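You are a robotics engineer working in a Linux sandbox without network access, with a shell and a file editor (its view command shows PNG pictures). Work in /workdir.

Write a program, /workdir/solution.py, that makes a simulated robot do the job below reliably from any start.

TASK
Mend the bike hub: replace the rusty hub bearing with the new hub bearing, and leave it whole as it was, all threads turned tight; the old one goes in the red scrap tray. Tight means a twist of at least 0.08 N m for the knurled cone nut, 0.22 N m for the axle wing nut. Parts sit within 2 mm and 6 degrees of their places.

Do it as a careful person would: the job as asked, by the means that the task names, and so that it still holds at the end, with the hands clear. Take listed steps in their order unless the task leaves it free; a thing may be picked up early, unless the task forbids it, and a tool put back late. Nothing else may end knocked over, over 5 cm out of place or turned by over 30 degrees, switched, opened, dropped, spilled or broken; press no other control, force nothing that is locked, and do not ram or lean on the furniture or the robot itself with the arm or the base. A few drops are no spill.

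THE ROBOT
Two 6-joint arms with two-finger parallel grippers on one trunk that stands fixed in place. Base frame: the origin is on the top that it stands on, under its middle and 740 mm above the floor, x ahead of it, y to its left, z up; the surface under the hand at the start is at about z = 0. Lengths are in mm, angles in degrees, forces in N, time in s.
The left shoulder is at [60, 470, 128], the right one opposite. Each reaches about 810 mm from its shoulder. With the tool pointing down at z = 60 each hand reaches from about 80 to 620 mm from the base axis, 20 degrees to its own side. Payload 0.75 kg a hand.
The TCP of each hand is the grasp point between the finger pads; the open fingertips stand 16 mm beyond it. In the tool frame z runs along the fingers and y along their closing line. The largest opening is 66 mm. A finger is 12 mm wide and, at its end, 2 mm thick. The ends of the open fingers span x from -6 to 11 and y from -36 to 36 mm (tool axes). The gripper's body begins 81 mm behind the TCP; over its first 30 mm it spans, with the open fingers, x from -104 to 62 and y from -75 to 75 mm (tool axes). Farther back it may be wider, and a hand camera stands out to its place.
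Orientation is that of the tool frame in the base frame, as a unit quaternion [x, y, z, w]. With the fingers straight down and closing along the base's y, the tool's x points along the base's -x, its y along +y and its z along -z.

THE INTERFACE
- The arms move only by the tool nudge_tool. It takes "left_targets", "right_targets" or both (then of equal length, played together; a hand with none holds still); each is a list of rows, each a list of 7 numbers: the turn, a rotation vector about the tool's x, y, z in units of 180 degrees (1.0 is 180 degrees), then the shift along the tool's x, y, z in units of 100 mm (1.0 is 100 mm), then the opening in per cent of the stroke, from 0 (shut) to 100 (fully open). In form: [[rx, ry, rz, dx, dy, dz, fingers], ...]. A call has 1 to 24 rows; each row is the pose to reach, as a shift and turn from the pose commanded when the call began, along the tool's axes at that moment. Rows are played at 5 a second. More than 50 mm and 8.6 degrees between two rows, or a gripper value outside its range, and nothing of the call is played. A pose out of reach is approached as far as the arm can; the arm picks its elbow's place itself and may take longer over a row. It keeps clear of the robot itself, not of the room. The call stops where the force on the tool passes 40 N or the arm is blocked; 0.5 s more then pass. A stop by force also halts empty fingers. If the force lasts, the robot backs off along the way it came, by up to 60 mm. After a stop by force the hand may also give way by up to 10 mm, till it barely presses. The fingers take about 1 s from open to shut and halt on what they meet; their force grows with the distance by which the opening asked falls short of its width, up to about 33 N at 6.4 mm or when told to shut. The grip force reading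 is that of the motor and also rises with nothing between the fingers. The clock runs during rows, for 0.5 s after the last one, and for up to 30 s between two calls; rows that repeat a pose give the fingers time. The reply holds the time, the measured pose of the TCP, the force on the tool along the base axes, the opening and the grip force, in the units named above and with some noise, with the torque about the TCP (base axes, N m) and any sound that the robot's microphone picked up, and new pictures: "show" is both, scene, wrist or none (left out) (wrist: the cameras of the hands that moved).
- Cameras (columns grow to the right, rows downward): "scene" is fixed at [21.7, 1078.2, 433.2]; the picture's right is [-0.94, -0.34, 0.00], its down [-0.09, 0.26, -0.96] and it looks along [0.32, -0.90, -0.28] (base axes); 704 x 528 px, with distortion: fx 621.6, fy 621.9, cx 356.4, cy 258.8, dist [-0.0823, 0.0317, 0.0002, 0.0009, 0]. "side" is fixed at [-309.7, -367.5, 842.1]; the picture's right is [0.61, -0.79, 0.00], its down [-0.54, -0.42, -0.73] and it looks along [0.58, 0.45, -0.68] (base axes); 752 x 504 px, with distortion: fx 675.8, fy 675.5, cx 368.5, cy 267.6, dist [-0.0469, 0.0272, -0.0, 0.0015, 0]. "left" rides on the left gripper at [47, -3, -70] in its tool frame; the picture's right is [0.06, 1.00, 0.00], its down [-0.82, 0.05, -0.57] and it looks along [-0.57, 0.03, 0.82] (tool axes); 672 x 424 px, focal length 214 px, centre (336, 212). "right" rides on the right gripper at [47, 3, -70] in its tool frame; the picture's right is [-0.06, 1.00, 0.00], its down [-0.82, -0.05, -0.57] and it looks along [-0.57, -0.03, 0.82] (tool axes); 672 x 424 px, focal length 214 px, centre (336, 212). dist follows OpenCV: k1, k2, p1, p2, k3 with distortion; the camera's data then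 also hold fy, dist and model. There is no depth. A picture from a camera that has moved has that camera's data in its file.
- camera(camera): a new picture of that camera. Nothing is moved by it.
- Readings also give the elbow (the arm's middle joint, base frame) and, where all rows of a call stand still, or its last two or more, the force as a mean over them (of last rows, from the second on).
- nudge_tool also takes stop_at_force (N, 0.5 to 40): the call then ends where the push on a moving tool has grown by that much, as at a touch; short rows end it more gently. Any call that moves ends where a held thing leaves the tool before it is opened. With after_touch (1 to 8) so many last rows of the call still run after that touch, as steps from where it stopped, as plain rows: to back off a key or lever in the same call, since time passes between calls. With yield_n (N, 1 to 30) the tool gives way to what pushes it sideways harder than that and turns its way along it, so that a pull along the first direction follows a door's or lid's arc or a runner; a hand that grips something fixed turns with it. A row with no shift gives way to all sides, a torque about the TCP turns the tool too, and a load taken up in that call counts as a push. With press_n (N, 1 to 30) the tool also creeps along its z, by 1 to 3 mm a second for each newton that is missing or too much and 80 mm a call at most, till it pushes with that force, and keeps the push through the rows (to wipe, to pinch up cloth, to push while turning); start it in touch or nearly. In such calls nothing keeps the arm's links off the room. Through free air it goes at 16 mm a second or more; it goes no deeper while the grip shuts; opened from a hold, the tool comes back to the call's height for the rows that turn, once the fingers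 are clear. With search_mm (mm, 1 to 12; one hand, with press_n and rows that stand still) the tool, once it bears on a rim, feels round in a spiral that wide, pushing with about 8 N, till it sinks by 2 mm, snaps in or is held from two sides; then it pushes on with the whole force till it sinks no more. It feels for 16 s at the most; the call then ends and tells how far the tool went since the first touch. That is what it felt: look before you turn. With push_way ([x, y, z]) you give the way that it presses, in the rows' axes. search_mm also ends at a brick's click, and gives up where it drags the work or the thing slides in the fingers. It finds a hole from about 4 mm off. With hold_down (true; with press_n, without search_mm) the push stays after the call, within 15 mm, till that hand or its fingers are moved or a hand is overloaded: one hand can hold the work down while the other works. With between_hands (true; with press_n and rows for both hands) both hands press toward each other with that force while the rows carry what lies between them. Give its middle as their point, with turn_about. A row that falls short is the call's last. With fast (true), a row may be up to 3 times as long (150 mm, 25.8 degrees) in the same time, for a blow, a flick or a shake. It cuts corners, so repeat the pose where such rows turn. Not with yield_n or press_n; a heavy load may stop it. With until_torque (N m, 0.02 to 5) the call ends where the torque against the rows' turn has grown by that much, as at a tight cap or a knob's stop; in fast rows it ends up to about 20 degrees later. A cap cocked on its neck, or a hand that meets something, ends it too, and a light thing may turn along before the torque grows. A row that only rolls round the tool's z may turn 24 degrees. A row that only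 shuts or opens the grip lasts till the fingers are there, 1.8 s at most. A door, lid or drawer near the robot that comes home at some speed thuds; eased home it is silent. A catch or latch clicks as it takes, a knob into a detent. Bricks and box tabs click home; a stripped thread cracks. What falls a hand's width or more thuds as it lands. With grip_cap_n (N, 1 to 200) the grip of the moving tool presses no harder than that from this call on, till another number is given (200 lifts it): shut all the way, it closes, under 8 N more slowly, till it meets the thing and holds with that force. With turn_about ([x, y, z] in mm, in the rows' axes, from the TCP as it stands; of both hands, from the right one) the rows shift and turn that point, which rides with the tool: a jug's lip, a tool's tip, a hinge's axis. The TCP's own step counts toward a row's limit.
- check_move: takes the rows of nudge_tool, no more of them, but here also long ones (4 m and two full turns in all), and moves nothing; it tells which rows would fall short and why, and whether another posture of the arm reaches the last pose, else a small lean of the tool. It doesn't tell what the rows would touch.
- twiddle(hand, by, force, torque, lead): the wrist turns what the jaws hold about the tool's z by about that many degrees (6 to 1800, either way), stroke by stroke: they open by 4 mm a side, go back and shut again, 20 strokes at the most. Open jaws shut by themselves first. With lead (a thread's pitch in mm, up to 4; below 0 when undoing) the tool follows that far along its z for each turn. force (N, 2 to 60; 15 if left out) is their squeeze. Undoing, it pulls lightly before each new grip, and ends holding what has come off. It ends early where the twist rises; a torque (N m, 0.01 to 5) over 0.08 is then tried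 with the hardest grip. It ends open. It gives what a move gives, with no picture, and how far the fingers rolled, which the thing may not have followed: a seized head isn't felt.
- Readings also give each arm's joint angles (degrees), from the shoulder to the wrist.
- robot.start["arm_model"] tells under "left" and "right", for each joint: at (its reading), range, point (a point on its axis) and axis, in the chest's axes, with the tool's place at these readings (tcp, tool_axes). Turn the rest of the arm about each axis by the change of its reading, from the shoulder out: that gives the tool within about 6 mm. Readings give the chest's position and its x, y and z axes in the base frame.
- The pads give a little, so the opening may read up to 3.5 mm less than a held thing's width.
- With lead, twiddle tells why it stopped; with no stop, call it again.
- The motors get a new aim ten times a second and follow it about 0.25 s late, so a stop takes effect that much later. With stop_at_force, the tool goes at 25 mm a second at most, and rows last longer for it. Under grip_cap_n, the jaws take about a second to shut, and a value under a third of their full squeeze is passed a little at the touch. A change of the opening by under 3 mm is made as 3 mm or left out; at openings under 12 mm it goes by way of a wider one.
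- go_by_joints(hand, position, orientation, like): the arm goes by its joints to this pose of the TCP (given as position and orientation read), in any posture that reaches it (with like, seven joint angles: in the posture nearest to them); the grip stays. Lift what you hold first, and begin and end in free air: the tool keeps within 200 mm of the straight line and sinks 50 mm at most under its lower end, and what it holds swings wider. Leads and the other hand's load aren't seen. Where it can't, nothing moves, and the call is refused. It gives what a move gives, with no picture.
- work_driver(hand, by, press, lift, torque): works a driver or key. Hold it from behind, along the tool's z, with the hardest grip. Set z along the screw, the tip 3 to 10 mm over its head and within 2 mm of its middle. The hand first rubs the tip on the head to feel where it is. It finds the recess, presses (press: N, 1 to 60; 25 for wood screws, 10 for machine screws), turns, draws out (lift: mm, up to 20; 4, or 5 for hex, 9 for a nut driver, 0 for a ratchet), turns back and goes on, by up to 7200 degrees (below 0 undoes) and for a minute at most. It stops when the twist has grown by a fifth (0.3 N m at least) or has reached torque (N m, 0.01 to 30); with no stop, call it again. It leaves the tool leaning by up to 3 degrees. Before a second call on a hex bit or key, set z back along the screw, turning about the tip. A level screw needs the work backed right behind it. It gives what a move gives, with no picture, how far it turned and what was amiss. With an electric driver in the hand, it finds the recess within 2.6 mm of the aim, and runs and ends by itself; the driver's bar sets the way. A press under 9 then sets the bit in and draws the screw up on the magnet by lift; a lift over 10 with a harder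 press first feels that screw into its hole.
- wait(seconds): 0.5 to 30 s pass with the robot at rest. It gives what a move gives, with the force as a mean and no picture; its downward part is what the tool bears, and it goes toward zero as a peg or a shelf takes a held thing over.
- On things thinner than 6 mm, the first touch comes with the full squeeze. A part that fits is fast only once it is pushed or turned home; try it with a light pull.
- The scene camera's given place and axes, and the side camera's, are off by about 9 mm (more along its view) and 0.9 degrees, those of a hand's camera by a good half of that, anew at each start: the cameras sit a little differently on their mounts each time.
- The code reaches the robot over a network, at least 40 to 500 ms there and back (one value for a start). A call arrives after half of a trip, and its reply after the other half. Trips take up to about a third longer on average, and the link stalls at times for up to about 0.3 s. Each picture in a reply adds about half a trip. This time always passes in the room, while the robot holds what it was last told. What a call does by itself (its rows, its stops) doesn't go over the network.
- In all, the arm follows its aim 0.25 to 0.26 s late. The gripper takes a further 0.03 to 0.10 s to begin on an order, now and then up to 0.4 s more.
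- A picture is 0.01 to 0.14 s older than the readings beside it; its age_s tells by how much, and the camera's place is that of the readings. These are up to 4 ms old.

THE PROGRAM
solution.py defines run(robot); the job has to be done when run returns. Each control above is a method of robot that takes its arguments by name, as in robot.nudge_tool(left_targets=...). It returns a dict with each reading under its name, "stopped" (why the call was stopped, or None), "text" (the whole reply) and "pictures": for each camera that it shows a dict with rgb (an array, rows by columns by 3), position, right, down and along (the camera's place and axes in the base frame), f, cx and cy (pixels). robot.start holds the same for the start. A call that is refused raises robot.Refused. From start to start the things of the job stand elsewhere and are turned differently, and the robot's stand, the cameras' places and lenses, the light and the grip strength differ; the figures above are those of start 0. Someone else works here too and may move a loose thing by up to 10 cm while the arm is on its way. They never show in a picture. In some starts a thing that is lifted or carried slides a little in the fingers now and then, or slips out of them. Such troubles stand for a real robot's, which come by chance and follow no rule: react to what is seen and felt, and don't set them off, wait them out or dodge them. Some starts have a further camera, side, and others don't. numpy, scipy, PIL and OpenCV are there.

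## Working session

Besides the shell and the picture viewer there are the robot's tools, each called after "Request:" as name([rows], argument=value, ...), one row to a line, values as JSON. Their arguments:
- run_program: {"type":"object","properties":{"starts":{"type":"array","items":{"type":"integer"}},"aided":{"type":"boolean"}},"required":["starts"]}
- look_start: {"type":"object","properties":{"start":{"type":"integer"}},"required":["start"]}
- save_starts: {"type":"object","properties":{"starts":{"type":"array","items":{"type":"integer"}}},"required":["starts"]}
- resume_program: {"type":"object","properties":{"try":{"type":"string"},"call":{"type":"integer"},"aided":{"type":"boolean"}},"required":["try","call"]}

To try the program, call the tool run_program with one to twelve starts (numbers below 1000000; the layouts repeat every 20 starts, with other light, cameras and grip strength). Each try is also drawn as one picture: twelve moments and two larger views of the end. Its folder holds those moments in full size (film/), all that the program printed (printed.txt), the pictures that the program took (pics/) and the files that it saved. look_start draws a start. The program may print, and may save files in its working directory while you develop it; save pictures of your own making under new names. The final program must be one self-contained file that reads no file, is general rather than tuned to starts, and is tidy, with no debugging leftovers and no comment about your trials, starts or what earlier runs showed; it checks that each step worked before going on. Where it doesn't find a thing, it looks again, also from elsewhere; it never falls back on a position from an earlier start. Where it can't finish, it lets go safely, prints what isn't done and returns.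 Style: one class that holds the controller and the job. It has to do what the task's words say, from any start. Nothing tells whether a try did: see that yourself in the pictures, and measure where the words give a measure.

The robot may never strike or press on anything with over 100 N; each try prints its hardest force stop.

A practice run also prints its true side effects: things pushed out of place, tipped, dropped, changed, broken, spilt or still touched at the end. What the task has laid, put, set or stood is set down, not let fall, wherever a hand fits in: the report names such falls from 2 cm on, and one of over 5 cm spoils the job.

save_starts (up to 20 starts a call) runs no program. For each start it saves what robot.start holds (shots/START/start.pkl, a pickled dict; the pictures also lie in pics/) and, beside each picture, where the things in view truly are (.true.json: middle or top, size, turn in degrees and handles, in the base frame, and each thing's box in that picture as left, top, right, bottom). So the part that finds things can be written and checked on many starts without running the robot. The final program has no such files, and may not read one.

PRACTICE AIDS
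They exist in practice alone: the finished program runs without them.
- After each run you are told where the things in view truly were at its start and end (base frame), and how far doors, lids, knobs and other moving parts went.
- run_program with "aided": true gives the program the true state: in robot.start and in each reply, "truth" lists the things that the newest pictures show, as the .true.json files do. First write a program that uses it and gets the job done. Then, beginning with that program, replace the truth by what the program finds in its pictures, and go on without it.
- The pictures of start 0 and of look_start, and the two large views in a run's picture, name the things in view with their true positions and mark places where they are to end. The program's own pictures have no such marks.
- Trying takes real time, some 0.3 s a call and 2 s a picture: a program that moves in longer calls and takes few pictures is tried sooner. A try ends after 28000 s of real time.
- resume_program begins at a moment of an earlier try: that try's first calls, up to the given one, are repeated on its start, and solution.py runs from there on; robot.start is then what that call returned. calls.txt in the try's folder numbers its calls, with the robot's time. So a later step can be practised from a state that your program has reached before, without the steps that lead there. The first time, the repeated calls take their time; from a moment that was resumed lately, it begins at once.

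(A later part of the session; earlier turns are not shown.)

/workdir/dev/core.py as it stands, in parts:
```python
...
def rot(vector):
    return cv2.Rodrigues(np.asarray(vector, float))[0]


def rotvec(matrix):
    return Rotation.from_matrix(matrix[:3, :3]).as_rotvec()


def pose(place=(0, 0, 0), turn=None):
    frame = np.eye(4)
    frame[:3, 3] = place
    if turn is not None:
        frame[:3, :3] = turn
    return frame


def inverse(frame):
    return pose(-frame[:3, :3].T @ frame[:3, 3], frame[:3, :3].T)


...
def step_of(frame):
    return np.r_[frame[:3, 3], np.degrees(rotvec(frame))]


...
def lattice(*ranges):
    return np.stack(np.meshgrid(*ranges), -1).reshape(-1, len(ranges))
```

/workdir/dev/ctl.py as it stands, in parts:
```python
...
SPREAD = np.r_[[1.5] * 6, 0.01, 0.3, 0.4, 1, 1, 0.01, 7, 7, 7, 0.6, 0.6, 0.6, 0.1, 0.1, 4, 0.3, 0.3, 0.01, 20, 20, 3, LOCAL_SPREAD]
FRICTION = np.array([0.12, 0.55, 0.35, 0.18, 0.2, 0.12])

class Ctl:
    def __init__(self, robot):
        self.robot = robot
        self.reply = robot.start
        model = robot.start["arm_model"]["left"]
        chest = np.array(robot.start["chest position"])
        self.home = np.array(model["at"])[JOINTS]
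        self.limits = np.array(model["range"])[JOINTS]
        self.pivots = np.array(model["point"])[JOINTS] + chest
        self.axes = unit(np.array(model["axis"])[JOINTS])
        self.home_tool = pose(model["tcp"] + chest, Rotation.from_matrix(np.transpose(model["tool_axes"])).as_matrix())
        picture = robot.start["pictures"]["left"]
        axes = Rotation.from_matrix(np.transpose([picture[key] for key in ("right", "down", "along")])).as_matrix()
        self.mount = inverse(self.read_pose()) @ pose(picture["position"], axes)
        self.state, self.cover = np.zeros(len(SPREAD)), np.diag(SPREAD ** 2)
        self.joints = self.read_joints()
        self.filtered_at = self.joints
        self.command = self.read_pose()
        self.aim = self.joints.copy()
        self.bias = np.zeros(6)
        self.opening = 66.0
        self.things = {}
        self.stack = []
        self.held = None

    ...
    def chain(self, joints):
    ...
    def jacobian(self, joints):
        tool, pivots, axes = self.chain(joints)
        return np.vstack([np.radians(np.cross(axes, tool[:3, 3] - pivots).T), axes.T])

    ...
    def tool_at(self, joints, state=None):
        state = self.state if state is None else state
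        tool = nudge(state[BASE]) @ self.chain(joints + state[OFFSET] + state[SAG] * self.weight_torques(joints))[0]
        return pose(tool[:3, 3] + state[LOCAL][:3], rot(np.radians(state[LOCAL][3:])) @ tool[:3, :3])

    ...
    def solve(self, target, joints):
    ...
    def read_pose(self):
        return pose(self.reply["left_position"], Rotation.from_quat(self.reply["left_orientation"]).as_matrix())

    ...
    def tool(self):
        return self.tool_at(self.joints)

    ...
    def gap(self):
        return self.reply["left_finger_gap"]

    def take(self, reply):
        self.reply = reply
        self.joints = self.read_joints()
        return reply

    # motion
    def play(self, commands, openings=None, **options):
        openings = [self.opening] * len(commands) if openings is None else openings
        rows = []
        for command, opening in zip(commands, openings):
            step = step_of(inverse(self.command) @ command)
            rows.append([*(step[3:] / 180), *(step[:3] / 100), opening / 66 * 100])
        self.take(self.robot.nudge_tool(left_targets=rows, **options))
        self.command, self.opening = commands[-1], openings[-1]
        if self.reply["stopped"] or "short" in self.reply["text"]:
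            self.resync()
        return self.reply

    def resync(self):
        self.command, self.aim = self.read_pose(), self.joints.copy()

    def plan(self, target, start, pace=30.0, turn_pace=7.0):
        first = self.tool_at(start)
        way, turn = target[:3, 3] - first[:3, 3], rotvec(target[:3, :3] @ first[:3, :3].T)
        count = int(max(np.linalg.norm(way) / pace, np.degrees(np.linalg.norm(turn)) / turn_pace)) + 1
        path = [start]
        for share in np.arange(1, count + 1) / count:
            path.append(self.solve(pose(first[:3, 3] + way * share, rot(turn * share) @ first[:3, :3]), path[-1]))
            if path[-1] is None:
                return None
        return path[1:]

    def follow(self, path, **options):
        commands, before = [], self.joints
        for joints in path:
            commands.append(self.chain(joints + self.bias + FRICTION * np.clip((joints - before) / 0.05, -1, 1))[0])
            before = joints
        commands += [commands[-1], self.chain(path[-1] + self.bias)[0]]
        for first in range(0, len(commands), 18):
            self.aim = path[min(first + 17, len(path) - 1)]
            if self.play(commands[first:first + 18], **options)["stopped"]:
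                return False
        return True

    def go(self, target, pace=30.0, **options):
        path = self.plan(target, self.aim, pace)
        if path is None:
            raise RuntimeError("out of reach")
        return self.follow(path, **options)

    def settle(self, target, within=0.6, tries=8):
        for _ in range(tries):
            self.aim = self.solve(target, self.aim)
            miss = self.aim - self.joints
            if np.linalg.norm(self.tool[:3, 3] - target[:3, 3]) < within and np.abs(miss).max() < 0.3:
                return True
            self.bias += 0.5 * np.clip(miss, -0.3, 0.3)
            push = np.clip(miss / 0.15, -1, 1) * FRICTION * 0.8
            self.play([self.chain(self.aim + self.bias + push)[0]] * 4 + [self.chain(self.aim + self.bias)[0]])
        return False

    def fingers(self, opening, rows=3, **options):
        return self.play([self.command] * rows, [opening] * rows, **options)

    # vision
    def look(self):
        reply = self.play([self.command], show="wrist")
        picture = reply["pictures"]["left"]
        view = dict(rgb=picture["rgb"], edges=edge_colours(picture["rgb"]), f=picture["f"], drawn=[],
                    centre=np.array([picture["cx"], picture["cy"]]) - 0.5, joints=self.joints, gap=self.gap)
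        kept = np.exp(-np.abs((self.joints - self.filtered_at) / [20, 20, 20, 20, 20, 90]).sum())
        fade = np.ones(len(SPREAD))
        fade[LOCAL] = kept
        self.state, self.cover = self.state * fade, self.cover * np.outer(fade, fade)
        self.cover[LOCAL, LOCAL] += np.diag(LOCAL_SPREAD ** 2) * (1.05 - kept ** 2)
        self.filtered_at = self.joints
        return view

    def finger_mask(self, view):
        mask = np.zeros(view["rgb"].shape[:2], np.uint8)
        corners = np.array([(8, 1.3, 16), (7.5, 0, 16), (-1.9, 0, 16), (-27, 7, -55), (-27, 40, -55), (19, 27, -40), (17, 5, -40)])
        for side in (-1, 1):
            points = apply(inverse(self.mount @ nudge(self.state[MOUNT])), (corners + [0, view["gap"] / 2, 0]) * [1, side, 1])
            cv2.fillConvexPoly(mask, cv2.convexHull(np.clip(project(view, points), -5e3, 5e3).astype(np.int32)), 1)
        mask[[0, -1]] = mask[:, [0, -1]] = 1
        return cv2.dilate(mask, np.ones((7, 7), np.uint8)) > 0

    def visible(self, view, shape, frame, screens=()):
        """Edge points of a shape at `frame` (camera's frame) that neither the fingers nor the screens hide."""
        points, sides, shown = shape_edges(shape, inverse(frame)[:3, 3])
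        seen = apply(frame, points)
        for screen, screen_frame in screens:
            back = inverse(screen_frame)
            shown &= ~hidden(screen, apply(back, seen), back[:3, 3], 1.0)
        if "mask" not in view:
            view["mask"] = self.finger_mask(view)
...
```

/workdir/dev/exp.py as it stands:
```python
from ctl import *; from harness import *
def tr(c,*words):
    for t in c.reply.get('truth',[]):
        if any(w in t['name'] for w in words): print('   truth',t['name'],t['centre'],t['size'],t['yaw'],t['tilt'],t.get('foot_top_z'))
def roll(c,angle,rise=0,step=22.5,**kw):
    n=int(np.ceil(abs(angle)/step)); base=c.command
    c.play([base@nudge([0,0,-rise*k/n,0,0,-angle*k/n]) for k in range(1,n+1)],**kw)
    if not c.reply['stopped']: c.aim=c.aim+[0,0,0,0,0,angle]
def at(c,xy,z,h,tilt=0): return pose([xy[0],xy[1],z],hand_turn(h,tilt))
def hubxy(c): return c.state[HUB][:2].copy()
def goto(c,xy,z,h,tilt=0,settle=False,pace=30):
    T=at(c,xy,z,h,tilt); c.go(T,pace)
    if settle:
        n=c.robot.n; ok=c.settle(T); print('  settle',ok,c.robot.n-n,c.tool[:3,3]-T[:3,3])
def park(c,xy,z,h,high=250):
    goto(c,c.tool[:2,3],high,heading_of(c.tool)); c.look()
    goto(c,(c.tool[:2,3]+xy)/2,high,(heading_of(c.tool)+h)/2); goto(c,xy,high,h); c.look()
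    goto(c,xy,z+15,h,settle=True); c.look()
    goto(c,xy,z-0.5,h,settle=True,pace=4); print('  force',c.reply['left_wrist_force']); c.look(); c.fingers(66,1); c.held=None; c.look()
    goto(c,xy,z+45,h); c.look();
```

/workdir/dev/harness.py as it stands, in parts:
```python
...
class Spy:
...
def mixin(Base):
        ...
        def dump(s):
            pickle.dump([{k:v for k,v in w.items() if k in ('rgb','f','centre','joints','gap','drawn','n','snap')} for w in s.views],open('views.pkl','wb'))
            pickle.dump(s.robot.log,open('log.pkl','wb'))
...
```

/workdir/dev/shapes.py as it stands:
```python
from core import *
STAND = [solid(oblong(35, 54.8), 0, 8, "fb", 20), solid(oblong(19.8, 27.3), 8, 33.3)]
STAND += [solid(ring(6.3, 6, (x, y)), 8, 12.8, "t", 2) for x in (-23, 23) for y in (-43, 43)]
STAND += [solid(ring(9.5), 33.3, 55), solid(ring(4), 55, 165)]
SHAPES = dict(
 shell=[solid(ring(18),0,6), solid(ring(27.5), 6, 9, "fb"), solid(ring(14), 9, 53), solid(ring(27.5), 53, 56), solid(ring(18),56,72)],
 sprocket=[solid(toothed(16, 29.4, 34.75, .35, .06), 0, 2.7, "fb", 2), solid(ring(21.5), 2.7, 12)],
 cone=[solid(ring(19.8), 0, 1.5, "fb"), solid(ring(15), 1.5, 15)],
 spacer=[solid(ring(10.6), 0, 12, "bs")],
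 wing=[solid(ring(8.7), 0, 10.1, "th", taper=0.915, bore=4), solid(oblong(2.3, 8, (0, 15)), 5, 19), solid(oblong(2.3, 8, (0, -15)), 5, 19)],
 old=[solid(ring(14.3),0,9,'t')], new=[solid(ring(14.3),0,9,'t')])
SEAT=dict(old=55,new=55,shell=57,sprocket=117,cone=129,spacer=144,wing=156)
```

```bash
cd /workdir; cat runs/008*/printed.txt
```

```text
resumed at 17 33.0 33.0
[0.   0.   0.24 0.   0.   0.  ] -> [-0.01 -0.15  0.22 -0.08 -0.12  0.16] lag [ 0.01  0.15  0.02  0.08  0.12 -0.16] 34.3
[0.   0.   0.48 0.   0.   0.  ] -> [-0.01 -0.13  0.33 -0.08 -0.12  0.16] lag [ 0.01  0.13  0.15  0.08  0.12 -0.16] 35.4
[0.   0.   0.72 0.   0.   0.  ] -> [ 0.01 -0.14  0.62 -0.07 -0.12  0.16] lag [-0.01  0.14  0.1   0.07  0.12 -0.16] 36.5
[0.   0.   0.96 0.   0.   0.  ] -> [ 0.03 -0.12  1.13 -0.06 -0.13  0.16] lag [-0.03  0.12 -0.17  0.06  0.13 -0.16] 37.6
[0.  0.  1.2 0.  0.  0. ] -> [ 0.03 -0.14  1.3  -0.07 -0.03  0.16] lag [-0.03  0.14 -0.1   0.07  0.03 -0.16] 38.8
[0.   0.   0.96 0.   0.   0.  ] -> [ 0.02 -0.15  1.32 -0.07  0.08  0.16] lag [-0.02  0.15 -0.36  0.07 -0.08 -0.16] 39.9
[0.   0.   0.72 0.   0.   0.  ] -> [ 0.03 -0.16  1.25 -0.26  0.11  0.16] lag [-0.03  0.16 -0.53  0.26 -0.11 -0.16] 41.0
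[0.   0.   0.48 0.   0.   0.  ] -> [ 0.01 -0.16  0.83 -0.17  0.09  0.16] lag [-0.01  0.16 -0.35  0.17 -0.09 -0.16] 42.1
[0.   0.   0.24 0.   0.   0.  ] -> [ 0.   -0.15  0.65 -0.18  0.11  0.16] lag [-0.    0.15 -0.41  0.18 -0.11 -0.16] 43.2
[0. 0. 0. 0. 0. 0.] -> [ 0.04 -0.17  0.62 -0.16  0.09  0.16] lag [-0.04  0.17 -0.62  0.16 -0.09 -0.16] 44.4
[ 0.    0.   -0.24  0.    0.    0.  ] -> [ 0.02 -0.12  0.04 -0.27  0.28  0.16] lag [-0.02  0.12 -0.28  0.27 -0.28 -0.16] 45.5
[ 0.    0.   -0.48  0.    0.    0.  ] -> [ 0.05 -0.1  -0.06 -0.25  0.17  0.16] lag [-0.05  0.1  -0.42  0.25 -0.17 -0.16] 46.6
[ 0.    0.   -0.72  0.    0.    0.  ] -> [ 0.04 -0.1  -0.29 -0.16  0.15  0.16] lag [-0.04  0.1  -0.43  0.16 -0.15 -0.16] 47.7
[ 0.    0.   -0.96  0.    0.    0.  ] -> [-0.   -0.09 -0.66 -0.08  0.16  0.16] lag [ 0.    0.09 -0.3   0.08 -0.16 -0.16] 48.8
[ 0.   0.  -1.2  0.   0.   0. ] -> [ 0.04 -0.12 -0.89 -0.26  0.16  0.16] lag [-0.04  0.12 -0.31  0.26 -0.16 -0.16] 49.9
[0. 0. 0. 0. 0. 0.] -> [ 0.03 -0.12 -0.44 -0.26  0.19  0.16] lag [-0.03  0.12  0.44  0.26 -0.19 -0.16] 51.0
[0.   0.   0.   0.   0.   0.12] -> [ 0.03 -0.1  -0.45 -0.26  0.28  0.16] lag [-0.03  0.1   0.45  0.26 -0.28 -0.04] 52.2
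[0.   0.   0.   0.   0.   0.24] -> [ 0.04 -0.05 -0.49 -0.26  0.38  0.16] lag [-0.04  0.05  0.49  0.26 -0.38  0.08] 53.5
[0.   0.   0.   0.   0.   0.36] -> [ 0.04 -0.04 -0.46 -0.26  0.39  0.16] lag [-0.04  0.04  0.46  0.26 -0.39  0.2 ] 54.6
[0.   0.   0.   0.   0.   0.48] -> [ 0.07 -0.07 -0.28 -0.29  0.09  0.56] lag [-0.07  0.07  0.28  0.29 -0.09 -0.08] 55.7
[0.  0.  0.  0.  0.  0.6] -> [ 0.06 -0.05 -0.05 -0.3   0.11  0.56] lag [-0.06  0.05  0.05  0.3  -0.11  0.04] 56.8
[0.   0.   0.   0.   0.   0.48] -> [ 0.07 -0.05 -0.04 -0.29  0.11  0.56] lag [-0.07  0.05  0.04  0.29 -0.11 -0.08] 58.0
[0.   0.   0.   0.   0.   0.36] -> [ 0.08 -0.07  0.02 -0.29  0.09  0.56] lag [-0.08  0.07 -0.02  0.29 -0.09 -0.2 ] 59.1
[0.   0.   0.   0.   0.   0.24] -> [ 0.08 -0.07  0.02 -0.29  0.09  0.56] lag [-0.08  0.07 -0.02  0.29 -0.09 -0.32] 60.2
[0.   0.   0.   0.   0.   0.12] -> [ 0.09 -0.08  0.02 -0.28  0.2   0.26] lag [-0.09  0.08 -0.02  0.28 -0.2  -0.14] 61.3
[0. 0. 0. 0. 0. 0.] -> [ 0.09 -0.05 -0.03 -0.28  0.22  0.16] lag [-0.09  0.05  0.03  0.28 -0.22 -0.16] 62.4
[ 0.    0.    0.    0.    0.   -0.12] -> [ 0.06 -0.06 -0.04 -0.2   0.22  0.16] lag [-0.06  0.06  0.04  0.2  -0.22 -0.28] 63.5
[ 0.    0.    0.    0.    0.   -0.24] -> [ 0.05 -0.04 -0.09 -0.2   0.27  0.16] lag [-0.05  0.04  0.09  0.2  -0.27 -0.4 ] 64.6
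[ 0.    0.    0.    0.    0.   -0.36] -> [ 0.06 -0.04 -0.08 -0.2   0.28 -0.24] lag [-0.06  0.04  0.08  0.2  -0.28 -0.12] 65.7
[ 0.    0.    0.    0.    0.   -0.48] -> [ 0.07 -0.05 -0.1  -0.19  0.27 -0.24] lag [-0.07  0.05  0.1   0.19 -0.27 -0.24] 66.8
[ 0.   0.   0.   0.   0.  -0.6] -> [ 0.07 -0.05 -0.1  -0.19  0.27 -0.24] lag [-0.07  0.05  0.1   0.19 -0.27 -0.36] 67.9
[0. 0. 0. 0. 0. 0.] -> [ 0.04 -0.02 -0.14 -0.16  0.3  -0.14] lag [-0.04  0.02  0.14  0.16 -0.3   0.14] 69.0
[0.   0.   0.   0.12 0.   0.  ] -> [ 0.03 -0.03 -0.15 -0.16  0.3  -0.04] lag [-0.03  0.03  0.15  0.28 -0.3   0.04] 70.1
[0.   0.   0.   0.24 0.   0.  ] -> [ 0.04 -0.02 -0.15 -0.16  0.29 -0.04] lag [-0.04  0.02  0.15  0.4  -0.29  0.04] 71.2
[0.   0.   0.   0.36 0.   0.  ] -> [ 0.04 -0.02 -0.15 -0.16  0.29 -0.04] lag [-0.04  0.02  0.15  0.52 -0.29  0.04] 72.3
[0.   0.   0.   0.48 0.   0.  ] -> [ 0.03 -0.03 -0.18  0.34  0.27 -0.04] lag [-0.03  0.03  0.18  0.14 -0.27  0.04] 73.4
[0.  0.  0.  0.6 0.  0. ] -> [ 0.03 -0.03 -0.18  0.34  0.27 -0.04] lag [-0.03  0.03  0.18  0.26 -0.27  0.04] 74.5
[0.   0.   0.   0.48 0.   0.  ] -> [ 0.02 -0.03 -0.19  0.33  0.27 -0.04] lag [-0.02  0.03  0.19  0.15 -0.27  0.04] 75.6
[0.   0.   0.   0.36 0.   0.  ] -> [ 0.02 -0.02 -0.18  0.33  0.27 -0.04] lag [-0.02  0.02  0.18  0.03 -0.27  0.04] 76.8
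[0.   0.   0.   0.24 0.   0.  ] -> [ 0.04  0.   -0.17  0.04  0.26 -0.04] lag [-0.04 -0.    0.17  0.2  -0.26  0.04] 77.9
[0.   0.   0.   0.12 0.   0.  ] -> [ 0.03  0.01 -0.17  0.03  0.26 -0.04] lag [-0.03 -0.01  0.17  0.09 -0.26  0.04] 79.0
[0. 0. 0. 0. 0. 0.] -> [ 0.03  0.01 -0.17  0.03  0.26 -0.04] lag [-0.03 -0.01  0.17 -0.03 -0.26  0.04] 80.1
[ 0.    0.    0.   -0.12  0.    0.  ] -> [ 0.04 -0.   -0.16 -0.26  0.17 -0.04] lag [-0.04  0.    0.16  0.14 -0.17  0.04] 81.2
[ 0.    0.    0.   -0.24  0.    0.  ] -> [ 0.04  0.01 -0.14 -0.26  0.18 -0.04] lag [-0.04 -0.01  0.14  0.02 -0.18  0.04] 82.3
[ 0.    0.    0.   -0.36  0.    0.  ] -> [ 0.04  0.01 -0.13 -0.26  0.19 -0.04] lag [-0.04 -0.01  0.13 -0.1  -0.19  0.04] 83.4
[ 0.    0.    0.   -0.48  0.    0.  ] -> [ 0.03 -0.01 -0.07 -0.47  0.17 -0.04] lag [-0.03  0.01  0.07 -0.01 -0.17  0.04] 84.5
[ 0.   0.   0.  -0.6  0.   0. ] -> [ 0.02 -0.   -0.05 -0.47  0.18 -0.04] lag [-0.02  0.    0.05 -0.13 -0.18  0.04] 85.6
[0. 0. 0. 0. 0. 0.] -> [ 0.03  0.01 -0.05 -0.47  0.17 -0.04] lag [-0.03 -0.01  0.05  0.47 -0.17  0.04] 86.7
[ 0.11 -0.55 -1.1  -0.58  0.38  0.5 ] -> [ 0.07  0.01 -0.99 -0.69  0.55  0.46] lag [ 0.04 -0.56 -0.12  0.11 -0.17  0.04] 88.2
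[ 0.11 -0.55 -1.1  -0.58  0.38  0.5 ] -> [ 0.08 -0.03 -0.97 -0.69  0.48  0.46] lag [ 0.03 -0.53 -0.13  0.11 -0.1   0.04] 89.1
[ 0.09  0.55  0.1   0.52  0.38 -0.6 ] -> [ 0.05  0.36 -0.41  0.24  0.35 -0.34] lag [ 0.04  0.19  0.52  0.28  0.03 -0.25] 90.7
[ 0.09  0.55  0.1   0.52  0.38 -0.6 ] -> [ 0.05  0.38 -0.38  0.24  0.37 -0.34] lag [ 0.04  0.18  0.49  0.28  0.01 -0.25] 91.5
[ 0.29 -1.12  0.55 -0.39  0.44  0.05] -> [ 0.2  -0.34  0.65 -0.48  0.3  -0.14] lag [ 0.08 -0.78 -0.1   0.09  0.14  0.19] 93.1
[ 0.29 -1.12  0.55 -0.39  0.44  0.05] -> [ 0.21 -0.37  0.7  -0.47  0.28 -0.14] lag [ 0.08 -0.75 -0.15  0.09  0.16  0.19] 94.0
[-0.16 -0.19 -1.13 -0.45  0.2   0.18] -> [ 0.09 -0.42 -0.32 -0.58  0.21  0.06] lag [-0.25  0.24 -0.81  0.13 -0.01  0.12] 95.5
[-0.16 -0.19 -1.13 -0.45  0.2   0.18] -> [ 0.08 -0.43 -0.35 -0.59  0.2   0.06] lag [-0.24  0.25 -0.78  0.14  0.01  0.12] 96.4
[ 0.09 -0.28  1.19  0.58  0.22  0.18] -> [ 0.06 -0.39  1.71  0.2  -0.15  0.16] lag [ 0.03  0.11 -0.52  0.38  0.38  0.02] 98.0
[ 0.15 -0.27 -0.88  0.27  0.03 -0.23] -> [ 0.1  -0.4  -0.3   0.12  0.04 -0.14] lag [ 0.05  0.14 -0.57  0.14 -0.01 -0.08] 99.5
[-0.01  0.93  1.04 -0.17  0.09 -0.21] -> [ 0.02  0.18  1.44 -0.37 -0.32 -0.14] lag [-0.03  0.76 -0.4   0.2   0.4  -0.07] 101.0
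[ 0.08 -0.39 -0.26  0.47 -0.33  0.15] -> [ 0.3  -0.03  1.12  0.12 -1.03  0.46] lag [-0.23 -0.36 -1.38  0.35  0.7  -0.31] 102.7
[-0.33  0.8   0.69 -0.31  0.45 -0.53] -> [ 0.09 -0.02  1.38 -0.29 -0.46 -0.34] lag [-0.42  0.82 -0.69 -0.03  0.92 -0.19] 104.2
[-0.13 -0.84 -0.12  0.36 -0.32 -0.54] -> [ 0.13 -0.04  0.64  0.03 -0.31 -0.34] lag [-0.26 -0.8  -0.76  0.32 -0.01 -0.19] 105.7
[-0.08 -0.72 -0.98  0.1  -0.24  0.21] -> [ 0.12 -0.12  0.06 -0.07 -0.4   0.16] lag [-0.19 -0.6  -1.04  0.17  0.16  0.05] 107.2
[-0.24  1.06 -0.32 -0.47  0.15  0.51] -> [ 0.1   0.54  0.04 -0.58  0.01  0.46] lag [-0.34  0.52 -0.37  0.1   0.15  0.06] 108.7
[-0.05  1.09 -0.   -0.09  0.14  0.59] -> [ 0.1   0.55  0.11 -0.58 -0.02  0.96] lag [-0.15  0.54 -0.11  0.49  0.17 -0.36] 110.2
[ 0.36 -0.1   0.62 -0.    0.04  0.34] -> [ 0.54  0.55  0.69 -0.46  0.06  1.06] lag [-0.19 -0.65 -0.07  0.45 -0.02 -0.71] 111.7
```

```bash
cd /workdir; echo /workdir/runs/004_start0/mark_17.pkl > resume.txt
cat > solution.py <<'E'
import sys; sys.path.insert(0,'/workdir/dev')
from exp import *
def run(robot):
    c=mixin(Ctl)(robot)
    try:
        q0=c.aim.copy(); rng=np.random.default_rng(0)
        def send(d,rows=2):
            c.play([c.chain(q0+d)[0]]*rows); print(np.array(d),'lag',d-(c.joints-q0),'cart',c.command[:3,3]-c.reply['left_position'],c.reply['t'],c.reply['left_wrist_force'])
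        for k in range(24): send(np.array([1,2,2,1,1,1.])*(1 if k%2 else -1),3)
        for k in range(4):
            c.take(c.robot.wait(seconds=5)); print('wait',np.array([1,2,2,1,1,1.])-(c.joints-q0))
        for k in range(12): send(np.array([1,-2,2,-1,1,-1.])*(1 if k%2 else -1),3)
    finally: c.dump()
E
```

```text
(no output)
```

Request:
resume_program(try="004_start0", call=17)

```text
start 0: the program crashed; ended at 35 s after 2 calls; force stops 0; side effects: none; picture: runs/009_start0/film.png
truly, at the start (base frame, mm): new hub bearing middle [209.0, 139.0, 5.0], turned 115.0 degrees; flanged hub shell middle [260.0, 100.0, 93.0], turned -90.0 degrees; three-lug sprocket middle [260.0, 100.0, 123.0], turned -90.0 degrees; axle spacer middle [260.0, 100.0, 150.0], turned -90.0 degrees; knurled cone nut middle [260.0, 100.0, 137.0], turned -90.0 degrees; axle wing nut middle [260.0, 100.0, 166.0], turned -90.0 degrees; scrap top [255.0, -190.0, 4.0], turned -90.0 degrees; red scrap tray middle [255.0, -190.0, 13.0], turned -90.0 degrees; bike hub leaflet middle [572.0, 400.0, 133.0], turned -104.0 degrees
truly, at the end (base frame, mm): new hub bearing middle [209.0, 139.0, 5.0], turned 115.0 degrees; flanged hub shell middle [260.0, 100.0, 93.0], turned -90.0 degrees; three-lug sprocket middle [260.0, 100.0, 123.0], turned -90.0 degrees; axle spacer middle [260.0, 100.0, 150.0], turned -90.0 degrees; knurled cone nut middle [260.0, 100.0, 137.0], turned -90.0 degrees; axle wing nut middle [260.0, 100.0, 166.0], turned -90.0 degrees; scrap top [255.0, -190.0, 4.0], turned -90.0 degrees; red scrap tray middle [255.0, -190.0, 13.0], turned -90.0 degrees; bike hub leaflet middle [572.0, 400.0, 133.0], turned -104.0 degrees
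resumed at 17 33.0 33.0
[-1. -2. -2. -1. -1. -1.] lag [-0.46 -0.89 -0.17  0.2  -0.7  -0.56] cart [3.06 0.23 7.98] 34.5 [1.0, -4.5, -2.9]
Traceback (most recent call last):
  File "solution.py", line 9, in run
    for k in range(24): send(np.array([1,2,2,1,1,1.])*(1 if k%2 else -1),3)
                        ~~~~^^^^^^^^^^^^^^^^^^^^^^^^^^^^^^^^^^^^^^^^^^^^^^^
  File "solution.py", line 8, in send
    c.play([c.chain(q0+d)[0]]*rows); print(np.array(d),'lag',d-(c.joints-q0),'cart',c.command[:3,3]-c.reply['left_position'],c.reply['t'],c.reply['left_wrist_force'])
    ~~~~~~^^^^^^^^^^^^^^^^^^^^^^^^^
  File "/workdir/dev/ctl.py", line 110, in play
    self.take(self.robot.nudge_tool(left_targets=rows, **options))
              ~~~~~~~~~~~~~~~~~~~~~^^^^^^^^^^^^^^^^^^^^^^^^^^^^^^
  File "/workdir/dev/harness.py", line 9, in call
    r=fn(**kw); s.n+=1
Refused: row 1 steps farther than a row can; nothing moved
```

```bash
cd /workdir; cat runs/009*/printed.txt | head -22
```

```text
resumed at 17 33.0 33.0
[-1. -2. -2. -1. -1. -1.] lag [-0.46 -0.89 -0.17  0.2  -0.7  -0.56] cart [3.06 0.23 7.98] 34.5 [1.0, -4.5, -2.9]
Traceback (most recent call last):
  File "solution.py", line 9, in run
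    for k in range(24): send(np.array([1,2,2,1,1,1.])*(1 if k%2 else -1),3)
                        ~~~~^^^^^^^^^^^^^^^^^^^^^^^^^^^^^^^^^^^^^^^^^^^^^^^
  File "solution.py", line 8, in send
    c.play([c.chain(q0+d)[0]]*rows); print(np.array(d),'lag',d-(c.joints-q0),'cart',c.command[:3,3]-c.reply['left_position'],c.reply['t'],c.reply['left_wrist_force'])
    ~~~~~~^^^^^^^^^^^^^^^^^^^^^^^^^
  File "/workdir/dev/ctl.py", line 110, in play
    self.take(self.robot.nudge_tool(left_targets=rows, **options))
              ~~~~~~~~~~~~~~~~~~~~~^^^^^^^^^^^^^^^^^^^^^^^^^^^^^^
  File "/workdir/dev/harness.py", line 9, in call
    r=fn(**kw); s.n+=1
```

```bash
cd /workdir; sed -i 's/np.array(\[1,2,2,1,1,1.\])/np.array([1,1,1,1,1,1.])/g; s/np.array(\[1,-2,2,-1,1,-1.\])/np.array([1,-1,1,-1,1,-1.])/' solution.py; cat solution.py
```

```text
import sys; sys.path.insert(0,'/workdir/dev')
from exp import *
def run(robot):
    c=mixin(Ctl)(robot)
    try:
        q0=c.aim.copy(); rng=np.random.default_rng(0)
        def send(d,rows=2):
            c.play([c.chain(q0+d)[0]]*rows); print(np.array(d),'lag',d-(c.joints-q0),'cart',c.command[:3,3]-c.reply['left_position'],c.reply['t'],c.reply['left_wrist_force'])
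        for k in range(24): send(np.array([1,1,1,1,1,1.])*(1 if k%2 else -1),3)
        for k in range(4):
            c.take(c.robot.wait(seconds=5)); print('wait',np.array([1,1,1,1,1,1.])-(c.joints-q0))
        for k in range(12): send(np.array([1,-1,1,-1,1,-1.])*(1 if k%2 else -1),3)
    finally: c.dump()
```

Request:
resume_program(try="004_start0", call=17)

```text
start 0: the program ran to its end; ended at 103 s after 40 calls; force stops 0; side effects: none; picture: runs/010_start0/film.png
truly, at the start (base frame, mm): new hub bearing middle [209.0, 139.0, 5.0], turned 115.0 degrees; flanged hub shell middle [260.0, 100.0, 93.0], turned -90.0 degrees; three-lug sprocket middle [260.0, 100.0, 123.0], turned -90.0 degrees; axle spacer middle [260.0, 100.0, 150.0], turned -90.0 degrees; knurled cone nut middle [260.0, 100.0, 137.0], turned -90.0 degrees; axle wing nut middle [260.0, 100.0, 166.0], turned -90.0 degrees; scrap top [255.0, -190.0, 4.0], turned -90.0 degrees; red scrap tray middle [255.0, -190.0, 13.0], turned -90.0 degrees; bike hub leaflet middle [572.0, 400.0, 133.0], turned -104.0 degrees
truly, at the end (base frame, mm): new hub bearing middle [209.0, 139.0, 5.0], turned 115.0 degrees; flanged hub shell middle [260.0, 100.0, 93.0], turned -90.0 degrees; three-lug sprocket middle [260.0, 100.0, 123.0], turned -90.0 degrees; axle spacer middle [260.0, 100.0, 150.0], turned -90.0 degrees; knurled cone nut middle [260.0, 100.0, 137.0], turned -90.0 degrees; axle wing nut middle [260.0, 100.0, 166.0], turned -90.0 degrees; scrap top [255.0, -190.0, 4.0], turned -90.0 degrees; red scrap tray middle [255.0, -190.0, 13.0], turned -90.0 degrees; bike hub leaflet middle [572.0, 400.0, 133.0], turned -104.0 degrees
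6.16] 54.1 [0.6, -0.6, 2.9]
[-1. -1. -1. -1. -1. -1.] lag [ 0.29 -0.95 -0.21 -0.03 -0.77  0.14] cart [-0.95 -2.56  8.43] 55.4 [-0.2, -2.1, -5.5]
[1. 1. 1. 1. 1. 1.] lag [-0.02  0.5   0.67  0.37 -0.46  0.04] cart [-1.02 -0.36 -7.06] 56.7 [1.4, -1.2, 2.8]
[-1. -1. -1. -1. -1. -1.] lag [-0.26 -0.96 -0.22  0.3  -0.68 -0.36] cart [ 1.45 -0.86  8.53] 58.0 [0.8, -1.0, -6.7]
[1. 1. 1. 1. 1. 1.] lag [-0.2   0.8  -0.52  0.38  0.24 -0.36] cart [ 1.08 -1.76 -3.06] 59.3 [-1.9, 5.5, 0.1]
[-1. -1. -1. -1. -1. -1.] lag [-0.32 -0.16 -0.91  0.07 -0.57 -0.46] cart [ 4.15 -3.06  6.33] 60.6 [0.0, -0.5, -5.1]
[1. 1. 1. 1. 1. 1.] lag [-0.23  1.22 -0.03  0.37 -0.27 -0.26] cart [ 1.58 -2.26 -8.66] 62.0 [1.8, -1.3, 3.9]
[-1. -1. -1. -1. -1. -1.] lag [-0.25 -0.26 -0.8   0.   -0.86 -0.36] cart [ 4.05 -3.66  6.63] 63.3 [0.2, -1.1, -4.9]
[1. 1. 1. 1. 1. 1.] lag [-0.1   0.5   0.73  0.28 -0.59 -0.16] cart [-0.12 -0.26 -7.46] 64.6 [-0.8, 1.7, 2.1]
wait [-0.11  0.41  0.69  0.27 -0.65 -0.16]
wait [-0.11  0.37  0.58  0.27 -0.7  -0.16]
wait [-0.13  0.32  0.54  0.27 -0.7  -0.16]
wait [-0.14  0.27  0.53  0.26 -0.75 -0.16]
[-1.  1. -1.  1. -1.  1.] lag [-0.28  0.35 -0.21  0.19 -0.78 -0.26] cart [ 3.19 -2.82 -1.35] 88.7 [-4.7, 8.7, -4.9]
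[ 1. -1.  1. -1.  1. -1.] lag [ 0.08 -0.66  0.41  0.17 -0.25 -0.16] cart [-1.76  0.9   2.64] 90.0 [7.4, -14.9, 3.1]
[-1.  1. -1.  1. -1.  1.] lag [-0.09  0.25  0.18  0.28 -0.98  0.14] cart [ 1.29 -2.92 -2.65] 91.3 [-7.0, 11.1, -4.6]
[ 1. -1.  1. -1.  1. -1.] lag [-0.2  -0.96  0.95  0.18 -0.7  -0.46] cart [-0.26  2.4   2.04] 92.6 [4.0, -7.9, 0.0]
[-1.  1. -1.  1. -1.  1.] lag [-0.28  0.48 -0.3   0.29 -0.48  0.04] cart [ 2.59 -2.52 -1.85] 93.9 [-6.4, 10.8, -4.8]
[ 1. -1.  1. -1.  1. -1.] lag [ 0.1  -0.66  0.07  0.28  0.12 -0.26] cart [-2.26  0.7   4.44] 95.2 [7.5, -15.1, 2.4]
[-1.  1. -1.  1. -1.  1.] lag [-0.12  0.18 -0.01  0.47 -0.79  0.14] cart [ 0.89 -3.02 -1.15] 96.5 [-6.3, 11.9, -4.2]
[ 1. -1.  1. -1.  1. -1.] lag [ 0.34 -0.68  0.26 -0.1  -0.38  0.04] cart [-2.16 -0.4   3.64] 97.9 [7.7, -14.4, 4.8]
[-1.  1. -1.  1. -1.  1.] lag [-0.1   0.37 -0.31  0.28 -0.49  0.14] cart [ 1.39 -3.02 -0.95] 99.2 [-7.2, 10.6, -3.9]
[ 1. -1.  1. -1.  1. -1.] lag [ 0.29 -0.75  0.32 -0.03  0.15  0.14] cart [-3.06  1.6   3.74] 100.5 [7.2, -13.3, 3.3]
[-1.  1. -1.  1. -1.  1.] lag [ 0.28  0.31 -0.52  0.07 -0.26  0.44] cart [-0.51 -3.82  0.55] 101.9 [-7.3, 11.4, -4.4]
[ 1. -1.  1. -1.  1. -1.] lag [ 0.06 -1.14  0.6   0.16 -0.18 -0.36] cart [-2.26  2.4   5.14] 103.2 [7.2, -12.9, 2.1]
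```

```bash
cd /workdir; cat runs/010*/printed.txt | head -20
```

```text
resumed at 17 33.0 33.0
[-1. -1. -1. -1. -1. -1.] lag [-0.19 -0.76 -0.21  0.18 -0.57 -0.26] cart [ 1.35 -0.86  7.03] 34.5 [0.7, -2.9, -2.7]
[1. 1. 1. 1. 1. 1.] lag [-0.4   0.68 -0.47  0.28  0.36 -0.36] cart [ 2.38 -0.46 -2.46] 35.8 [-1.4, 5.8, -0.4]
[-1. -1. -1. -1. -1. -1.] lag [-0.53 -0.75 -1.11 -0.04  0.03 -0.66] cart [ 4.75 -0.06 11.73] 37.0 [0.2, -3.1, -4.6]
[1. 1. 1. 1. 1. 1.] lag [-0.22  1.21 -0.94  0.27  0.83 -0.06] cart [ 1.58 -1.56 -3.86] 38.3 [1.1, 0.4, 2.9]
[-1. -1. -1. -1. -1. -1.] lag [-0.31 -0.51 -1.41 -0.02 -0.04 -0.56] cart [ 3.95 -2.26 11.63] 39.7 [1.7, -3.1, -5.1]
[1. 1. 1. 1. 1. 1.] lag [-0.08  0.7  -0.08  0.49  0.6   0.14] cart [-1.42  0.24 -4.66] 41.0 [0.5, -1.4, 3.8]
[-1. -1. -1. -1. -1. -1.] lag [-0.1  -0.95 -0.59 -0.02 -0.26 -0.06] cart [ 1.35 -0.66 10.43] 42.3 [0.7, -1.3, -5.6]
[1. 1. 1. 1. 1. 1.] lag [-0.06  0.27  0.6   0.4  -0.08 -0.06] cart [-1.52  0.94 -5.06] 43.6 [0.0, -0.1, 2.5]
[-1. -1. -1. -1. -1. -1.] lag [-0.11 -0.91 -0.9  -0.03  0.17 -0.36] cart [ 1.25 -0.26 11.73] 45.0 [1.2, -2.4, -4.2]
[1. 1. 1. 1. 1. 1.] lag [-0.09  0.69 -0.11  0.28  0.26  0.04] cart [-0.12 -0.46 -4.46] 46.2 [-1.7, 1.3, 1.9]
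[-1. -1. -1. -1. -1. -1.] lag [-0.15 -0.81 -0.74  0.1  -0.06 -0.46] cart [ 1.25 -0.76 10.23] 47.6 [-0.4, -0.4, -6.2]
[1. 1. 1. 1. 1. 1.] lag [ 0.01  0.91 -0.1   0.48  0.15 -0.16] cart [-1.12 -1.66 -6.06] 48.9 [1.3, -3.2, 4.4]
[-1. -1. -1. -1. -1. -1.] lag [ 0.08 -0.91 -0.61 -0.03 -0.54  0.04] cart [ 0.75 -2.26 10.33] 50.2 [0.5, -1.9, -5.4]
[1. 1. 1. 1. 1. 1.] lag [ 0.23  0.65  0.08  0.29 -0.08  0.14] cart [-2.02 -1.96 -5.16] 51.5 [1.6, -3.9, 4.0]
[-1. -1. -1. -1. -1. -1.] lag [ 0.12 -1.15 -0.12  0.19 -0.59  0.14] cart [-1.15 -1.26  9.43] 52.8 [1.3, -1.8, -3.7]
[1. 1. 1. 1. 1. 1.] lag [0.22 0.65 0.28 0.29 0.22 0.14] cart [-2.72 -0.36 -6.16] 54.1 [0.6, -0.6, 2.9]
[-1. -1. -1. -1. -1. -1.] lag [ 0.29 -0.95 -0.21 -0.03 -0.77  0.14] cart [-0.95 -2.56  8.43] 55.4 [-0.2, -2.1, -5.5]
[1. 1. 1. 1. 1. 1.] lag [-0.02  0.5   0.67  0.37 -0.46  0.04] cart [-1.02 -0.36 -7.06] 56.7 [1.4, -1.2, 2.8]
[-1. -1. -1. -1. -1. -1.] lag [-0.26 -0.96 -0.22  0.3  -0.68 -0.36] cart [ 1.45 -0.86  8.53] 58.0 [0.8, -1.0, -6.7]
```

```bash
cd /workdir; cat > solution.py <<'E'
import sys; sys.path.insert(0,'/workdir/dev')
from exp import *
def run(robot):
    c=mixin(Ctl)(robot)
    try:
        q0=c.aim.copy(); last=np.zeros(6)
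        for amp,rows in ((0.5,1),(0.5,3),(0.5,8),(0.25,1),(0.15,1),(0.15,4)):
            L=[]
            for k in range(14):
                d=np.array([1,0,0,0,0,1.])*amp*(1 if k%2 else -1)
                c.play([c.chain(q0+last+(d-last)*(i+1)/rows)[0] for i in range(rows)]); last=d
                L.append((d-(c.joints-q0))[0])
            L=np.array(L); print(amp,rows,L,'step sd',np.std(L[2:]-L[:-2])/2**.5)
    finally: c.dump()
E
```

```text
(no output)
```

Request:
resume_program(try="004_start0", call=17)

```text
start 0: the program ran to its end; ended at 143 s after 84 calls; force stops 0; side effects: none; picture: runs/011_start0/film.png
truly, at the start (base frame, mm): new hub bearing middle [209.0, 139.0, 5.0], turned 115.0 degrees; flanged hub shell middle [260.0, 100.0, 93.0], turned -90.0 degrees; three-lug sprocket middle [260.0, 100.0, 123.0], turned -90.0 degrees; axle spacer middle [260.0, 100.0, 150.0], turned -90.0 degrees; knurled cone nut middle [260.0, 100.0, 137.0], turned -90.0 degrees; axle wing nut middle [260.0, 100.0, 166.0], turned -90.0 degrees; scrap top [255.0, -190.0, 4.0], turned -90.0 degrees; red scrap tray middle [255.0, -190.0, 13.0], turned -90.0 degrees; bike hub leaflet middle [572.0, 400.0, 133.0], turned -104.0 degrees
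truly, at the end (base frame, mm): new hub bearing middle [209.0, 139.0, 5.0], turned 115.0 degrees; flanged hub shell middle [260.0, 100.0, 93.0], turned -90.0 degrees; three-lug sprocket middle [260.0, 100.0, 123.0], turned -90.0 degrees; axle spacer middle [260.0, 100.0, 150.0], turned -90.0 degrees; knurled cone nut middle [260.0, 100.0, 137.0], turned -90.0 degrees; axle wing nut middle [260.0, 100.0, 166.0], turned -90.0 degrees; scrap top [255.0, -190.0, 4.0], turned -90.0 degrees; red scrap tray middle [255.0, -190.0, 13.0], turned -90.0 degrees; bike hub leaflet middle [572.0, 400.0, 133.0], turned -104.0 degrees
resumed at 17 33.0 33.0
0.5 1 [-0.28 -0.04 -0.4  -0.02 -0.3   0.06 -0.24  0.16 -0.21  0.11 -0.25  0.15 -0.14  0.3 ] step sd 0.05174747092757658
0.5 3 [-0.1   0.16 -0.14  0.14 -0.22  0.11 -0.29  0.22 -0.14  0.27 -0.23  0.19 -0.22 -0.01] step sd 0.06503707229203554
0.5 8 [-0.37  0.18 -0.29  0.   -0.26  0.1  -0.39  0.28 -0.18  0.02 -0.43  0.22 -0.28  0.15] step sd 0.12010736168778124
0.25 1 [-0.25  0.02 -0.28  0.13 -0.33  0.16 -0.24  0.22 -0.19  0.22 -0.24  0.22 -0.24  0.22] step sd 0.03362792913505914
0.15 1 [-0.2   0.09 -0.18  0.08 -0.27 -0.   -0.3   0.   -0.3   0.   -0.29  0.   -0.27  0.03] step sd 0.025808713620718023
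0.15 4 [-0.27  0.03 -0.27  0.03 -0.17  0.13 -0.17 -0.   -0.27  0.04 -0.2   0.12 -0.14  0.16] step sd 0.051752413227850035
```

```bash
cd /workdir; python3 - <<'E'
import re
s=open('dev/ctl.py').read()
a=s.index("    # motion"); b=s.index("    # vision")
new='''    # motion
    def play(self, orders, opening=None, free=True, **options):
        """Plays joint orders as rows. In free air, learns each joint's dead band from where it comes to rest."""
        self.opening = self.opening if opening is None else opening
        rows, before = [], self.joints
        for order in orders:
            step = step_of(inverse(self.chain(self.order)[0]) @ self.chain(order)[0])
            rows.append([*(step[3:] / 180), *(step[:3] / 100), self.opening / 66 * 100])
        self.take(self.robot.nudge_tool(left_targets=rows, **options))
        self.order = orders[-1]
        if self.reply["stopped"] or "short" in self.reply["text"]:
            self.resync()
        elif free:
            expected, way = before, np.zeros(6)
            for order in orders:
                dragged = np.clip(expected, order - self.bias - self.slack, order - self.bias + self.slack)
                expected, way = dragged, np.where(np.abs(dragged - expected) > 0.01, np.sign(dragged - expected), way)
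            lag = np.clip(expected - self.joints, -0.7, 0.7)
            self.bias = np.clip(self.bias + 0.9 * lag, -2, 2)
            self.slack = np.clip(self.slack + 0.06 * lag * way, SLACK / 2, SLACK * 2)
        return not self.reply["stopped"]

    def resync(self):
        self.order, self.aim = self.joints.copy(), self.joints.copy()

    def plan(self, target, start, pace=30.0, turn_pace=7.0):
        first = self.tool_at(start)
        way, turn = target[:3, 3] - first[:3, 3], rotvec(target[:3, :3] @ first[:3, :3].T)
        count = int(max(np.linalg.norm(way) / pace, np.degrees(np.linalg.norm(turn)) / turn_pace)) + 1
        path = [start]
        for share in np.arange(1, count + 1) / count:
            path.append(self.solve(pose(first[:3, 3] + way * share, rot(turn * share) @ first[:3, :3]), path[-1]))
            if path[-1] is None:
                return None
        return path[1:]

    def follow(self, path, **options):
        for first in range(0, len(path), 22):
            piece = path[first:first + 22]
            ways = np.clip(np.diff([self.aim] + piece, axis=0) / 0.03, -1, 1)
            self.aim = piece[-1]
            orders = [joints + self.bias + self.slack * way for joints, way in zip(piece, ways)]
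            if not self.play(orders + orders[-1:], **options):
                return False
        return True

    def go(self, target, pace=30.0, **options):
        path = self.plan(target, self.aim, pace)
        if path is None:
            raise RuntimeError("out of reach")
        return self.follow(path, **options)

    def settle(self, target, within=0.5, height=1.0, tries=12, log=False):
        """Creeps onto a pose in single steps, each time with the fewest joints that will do."""
        scale = np.array([within, within, height, 0.7, 0.7, 1.0])
        for _ in range(tries):
            miss = np.r_[target[:3, 3] - self.tool[:3, 3], np.degrees(rotvec(target[:3, :3] @ self.tool[:3, :3].T))] / scale
            if log: print('   miss',miss*scale,'bias',self.bias,'slack',self.slack)
            if max(np.hypot(*miss[:2]), *np.abs(miss[2:])) < 1:
                self.aim = self.joints.copy()
                return True
            slopes, choices = self.jacobian(self.joints) / scale[:, None], []
            for chosen in lattice(*[(0, 1)] * 6)[1:]:
                change = np.linalg.lstsq(slopes * chosen, miss, rcond=None)[0] * chosen
                reverses = change * (self.order - self.bias - self.joints) < np.abs(change) * self.slack / 2
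                doubt = slopes * chosen * np.where(reverses, 0.05 + 0.2 * self.slack, 0.05)
                choices.append((((slopes @ change - miss) ** 2).sum() + (doubt ** 2).sum(), change))
            change = min(choices, key=lambda choice: choice[0])[1]
            eased = self.joints + self.bias + np.clip(self.order - self.bias - self.joints, -0.7 * self.slack, 0.7 * self.slack)
            self.play([np.where(change != 0, self.joints + change + self.bias + self.slack * np.sign(change), eased)])
        self.aim = self.joints.copy()
        return False

    def fingers(self, opening, **options):
        return self.play([self.order], opening, False, **options)

    def roll(self, angle, rise=0.0, **options):
        count = int(np.ceil(abs(angle) / 22.5))
        change = np.linalg.solve(self.jacobian(self.joints), [0, 0, rise, 0, 0, 0]) + [0, 0, 0, 0, 0, angle]
        self.aim = self.aim + change
        return self.play([self.order + change * (k + 1) / count for k in range(count)], free=False, **options)

'''
s=s[:a]+new+s[b:]
s=s.replace("FRICTION = np.array([0.12, 0.55, 0.35, 0.18, 0.2, 0.12])","SLACK = np.array([0.15, 0.65, 0.35, 0.18, 0.25, 0.15])")
s=s.replace("        self.command = self.read_pose()\n","        self.order = self.joints.copy()\n        self.slack = SLACK.copy()\n")
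s=s.replace('''        reply = self.play([self.command], show="wrist")
        picture = reply["pictures"]["left"]''','''        self.play([self.order], free=False, show="wrist")
        picture = self.reply["pictures"]["left"]''')
open('dev/ctl.py','w').write(s)
s=open('dev/exp.py').read()
a=s.index("def roll("); b=s.index("def at(")
s=s[:a]+'''def upgrade(c):
    if hasattr(c,'order'): return
    q=c.joints.copy(); T=c.command
    for _ in range(20):
        t=c.chain(q)[0]; m=np.r_[T[:3,3]-t[:3,3],np.degrees(rotvec(T[:3,:3]@t[:3,:3].T))]; q+=np.linalg.solve(c.jacobian(q),m)
    c.order=q; c.slack=SLACK.copy()
'''+s[b:]
s=s.replace("c.fingers(66,1)","c.fingers(66)")
open('dev/exp.py','w').write(s)
E
echo /workdir/runs/004_start0/mark_17.pkl > resume.txt
cat > solution.py <<'E'
import sys; sys.path.insert(0,'/workdir/dev')
from exp import *
def run(robot):
    c=mixin(Ctl)(robot); upgrade(c)
    try:
        rng=np.random.default_rng(1)
        for k in range(14):
            T=at(c,hubxy(c)+rng.uniform(-20,20,2),rng.uniform(210,240),rng.uniform(-90,-30)); c.go(T); n=c.robot.n
            ok=c.settle(T,log=True); n=c.robot.n-n; c.play([c.order],free=False)
            print(ok,n,'after',c.tool[:3,3]-T[:3,3])
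    finally: c.dump()
E
```

```text
(no output)
```

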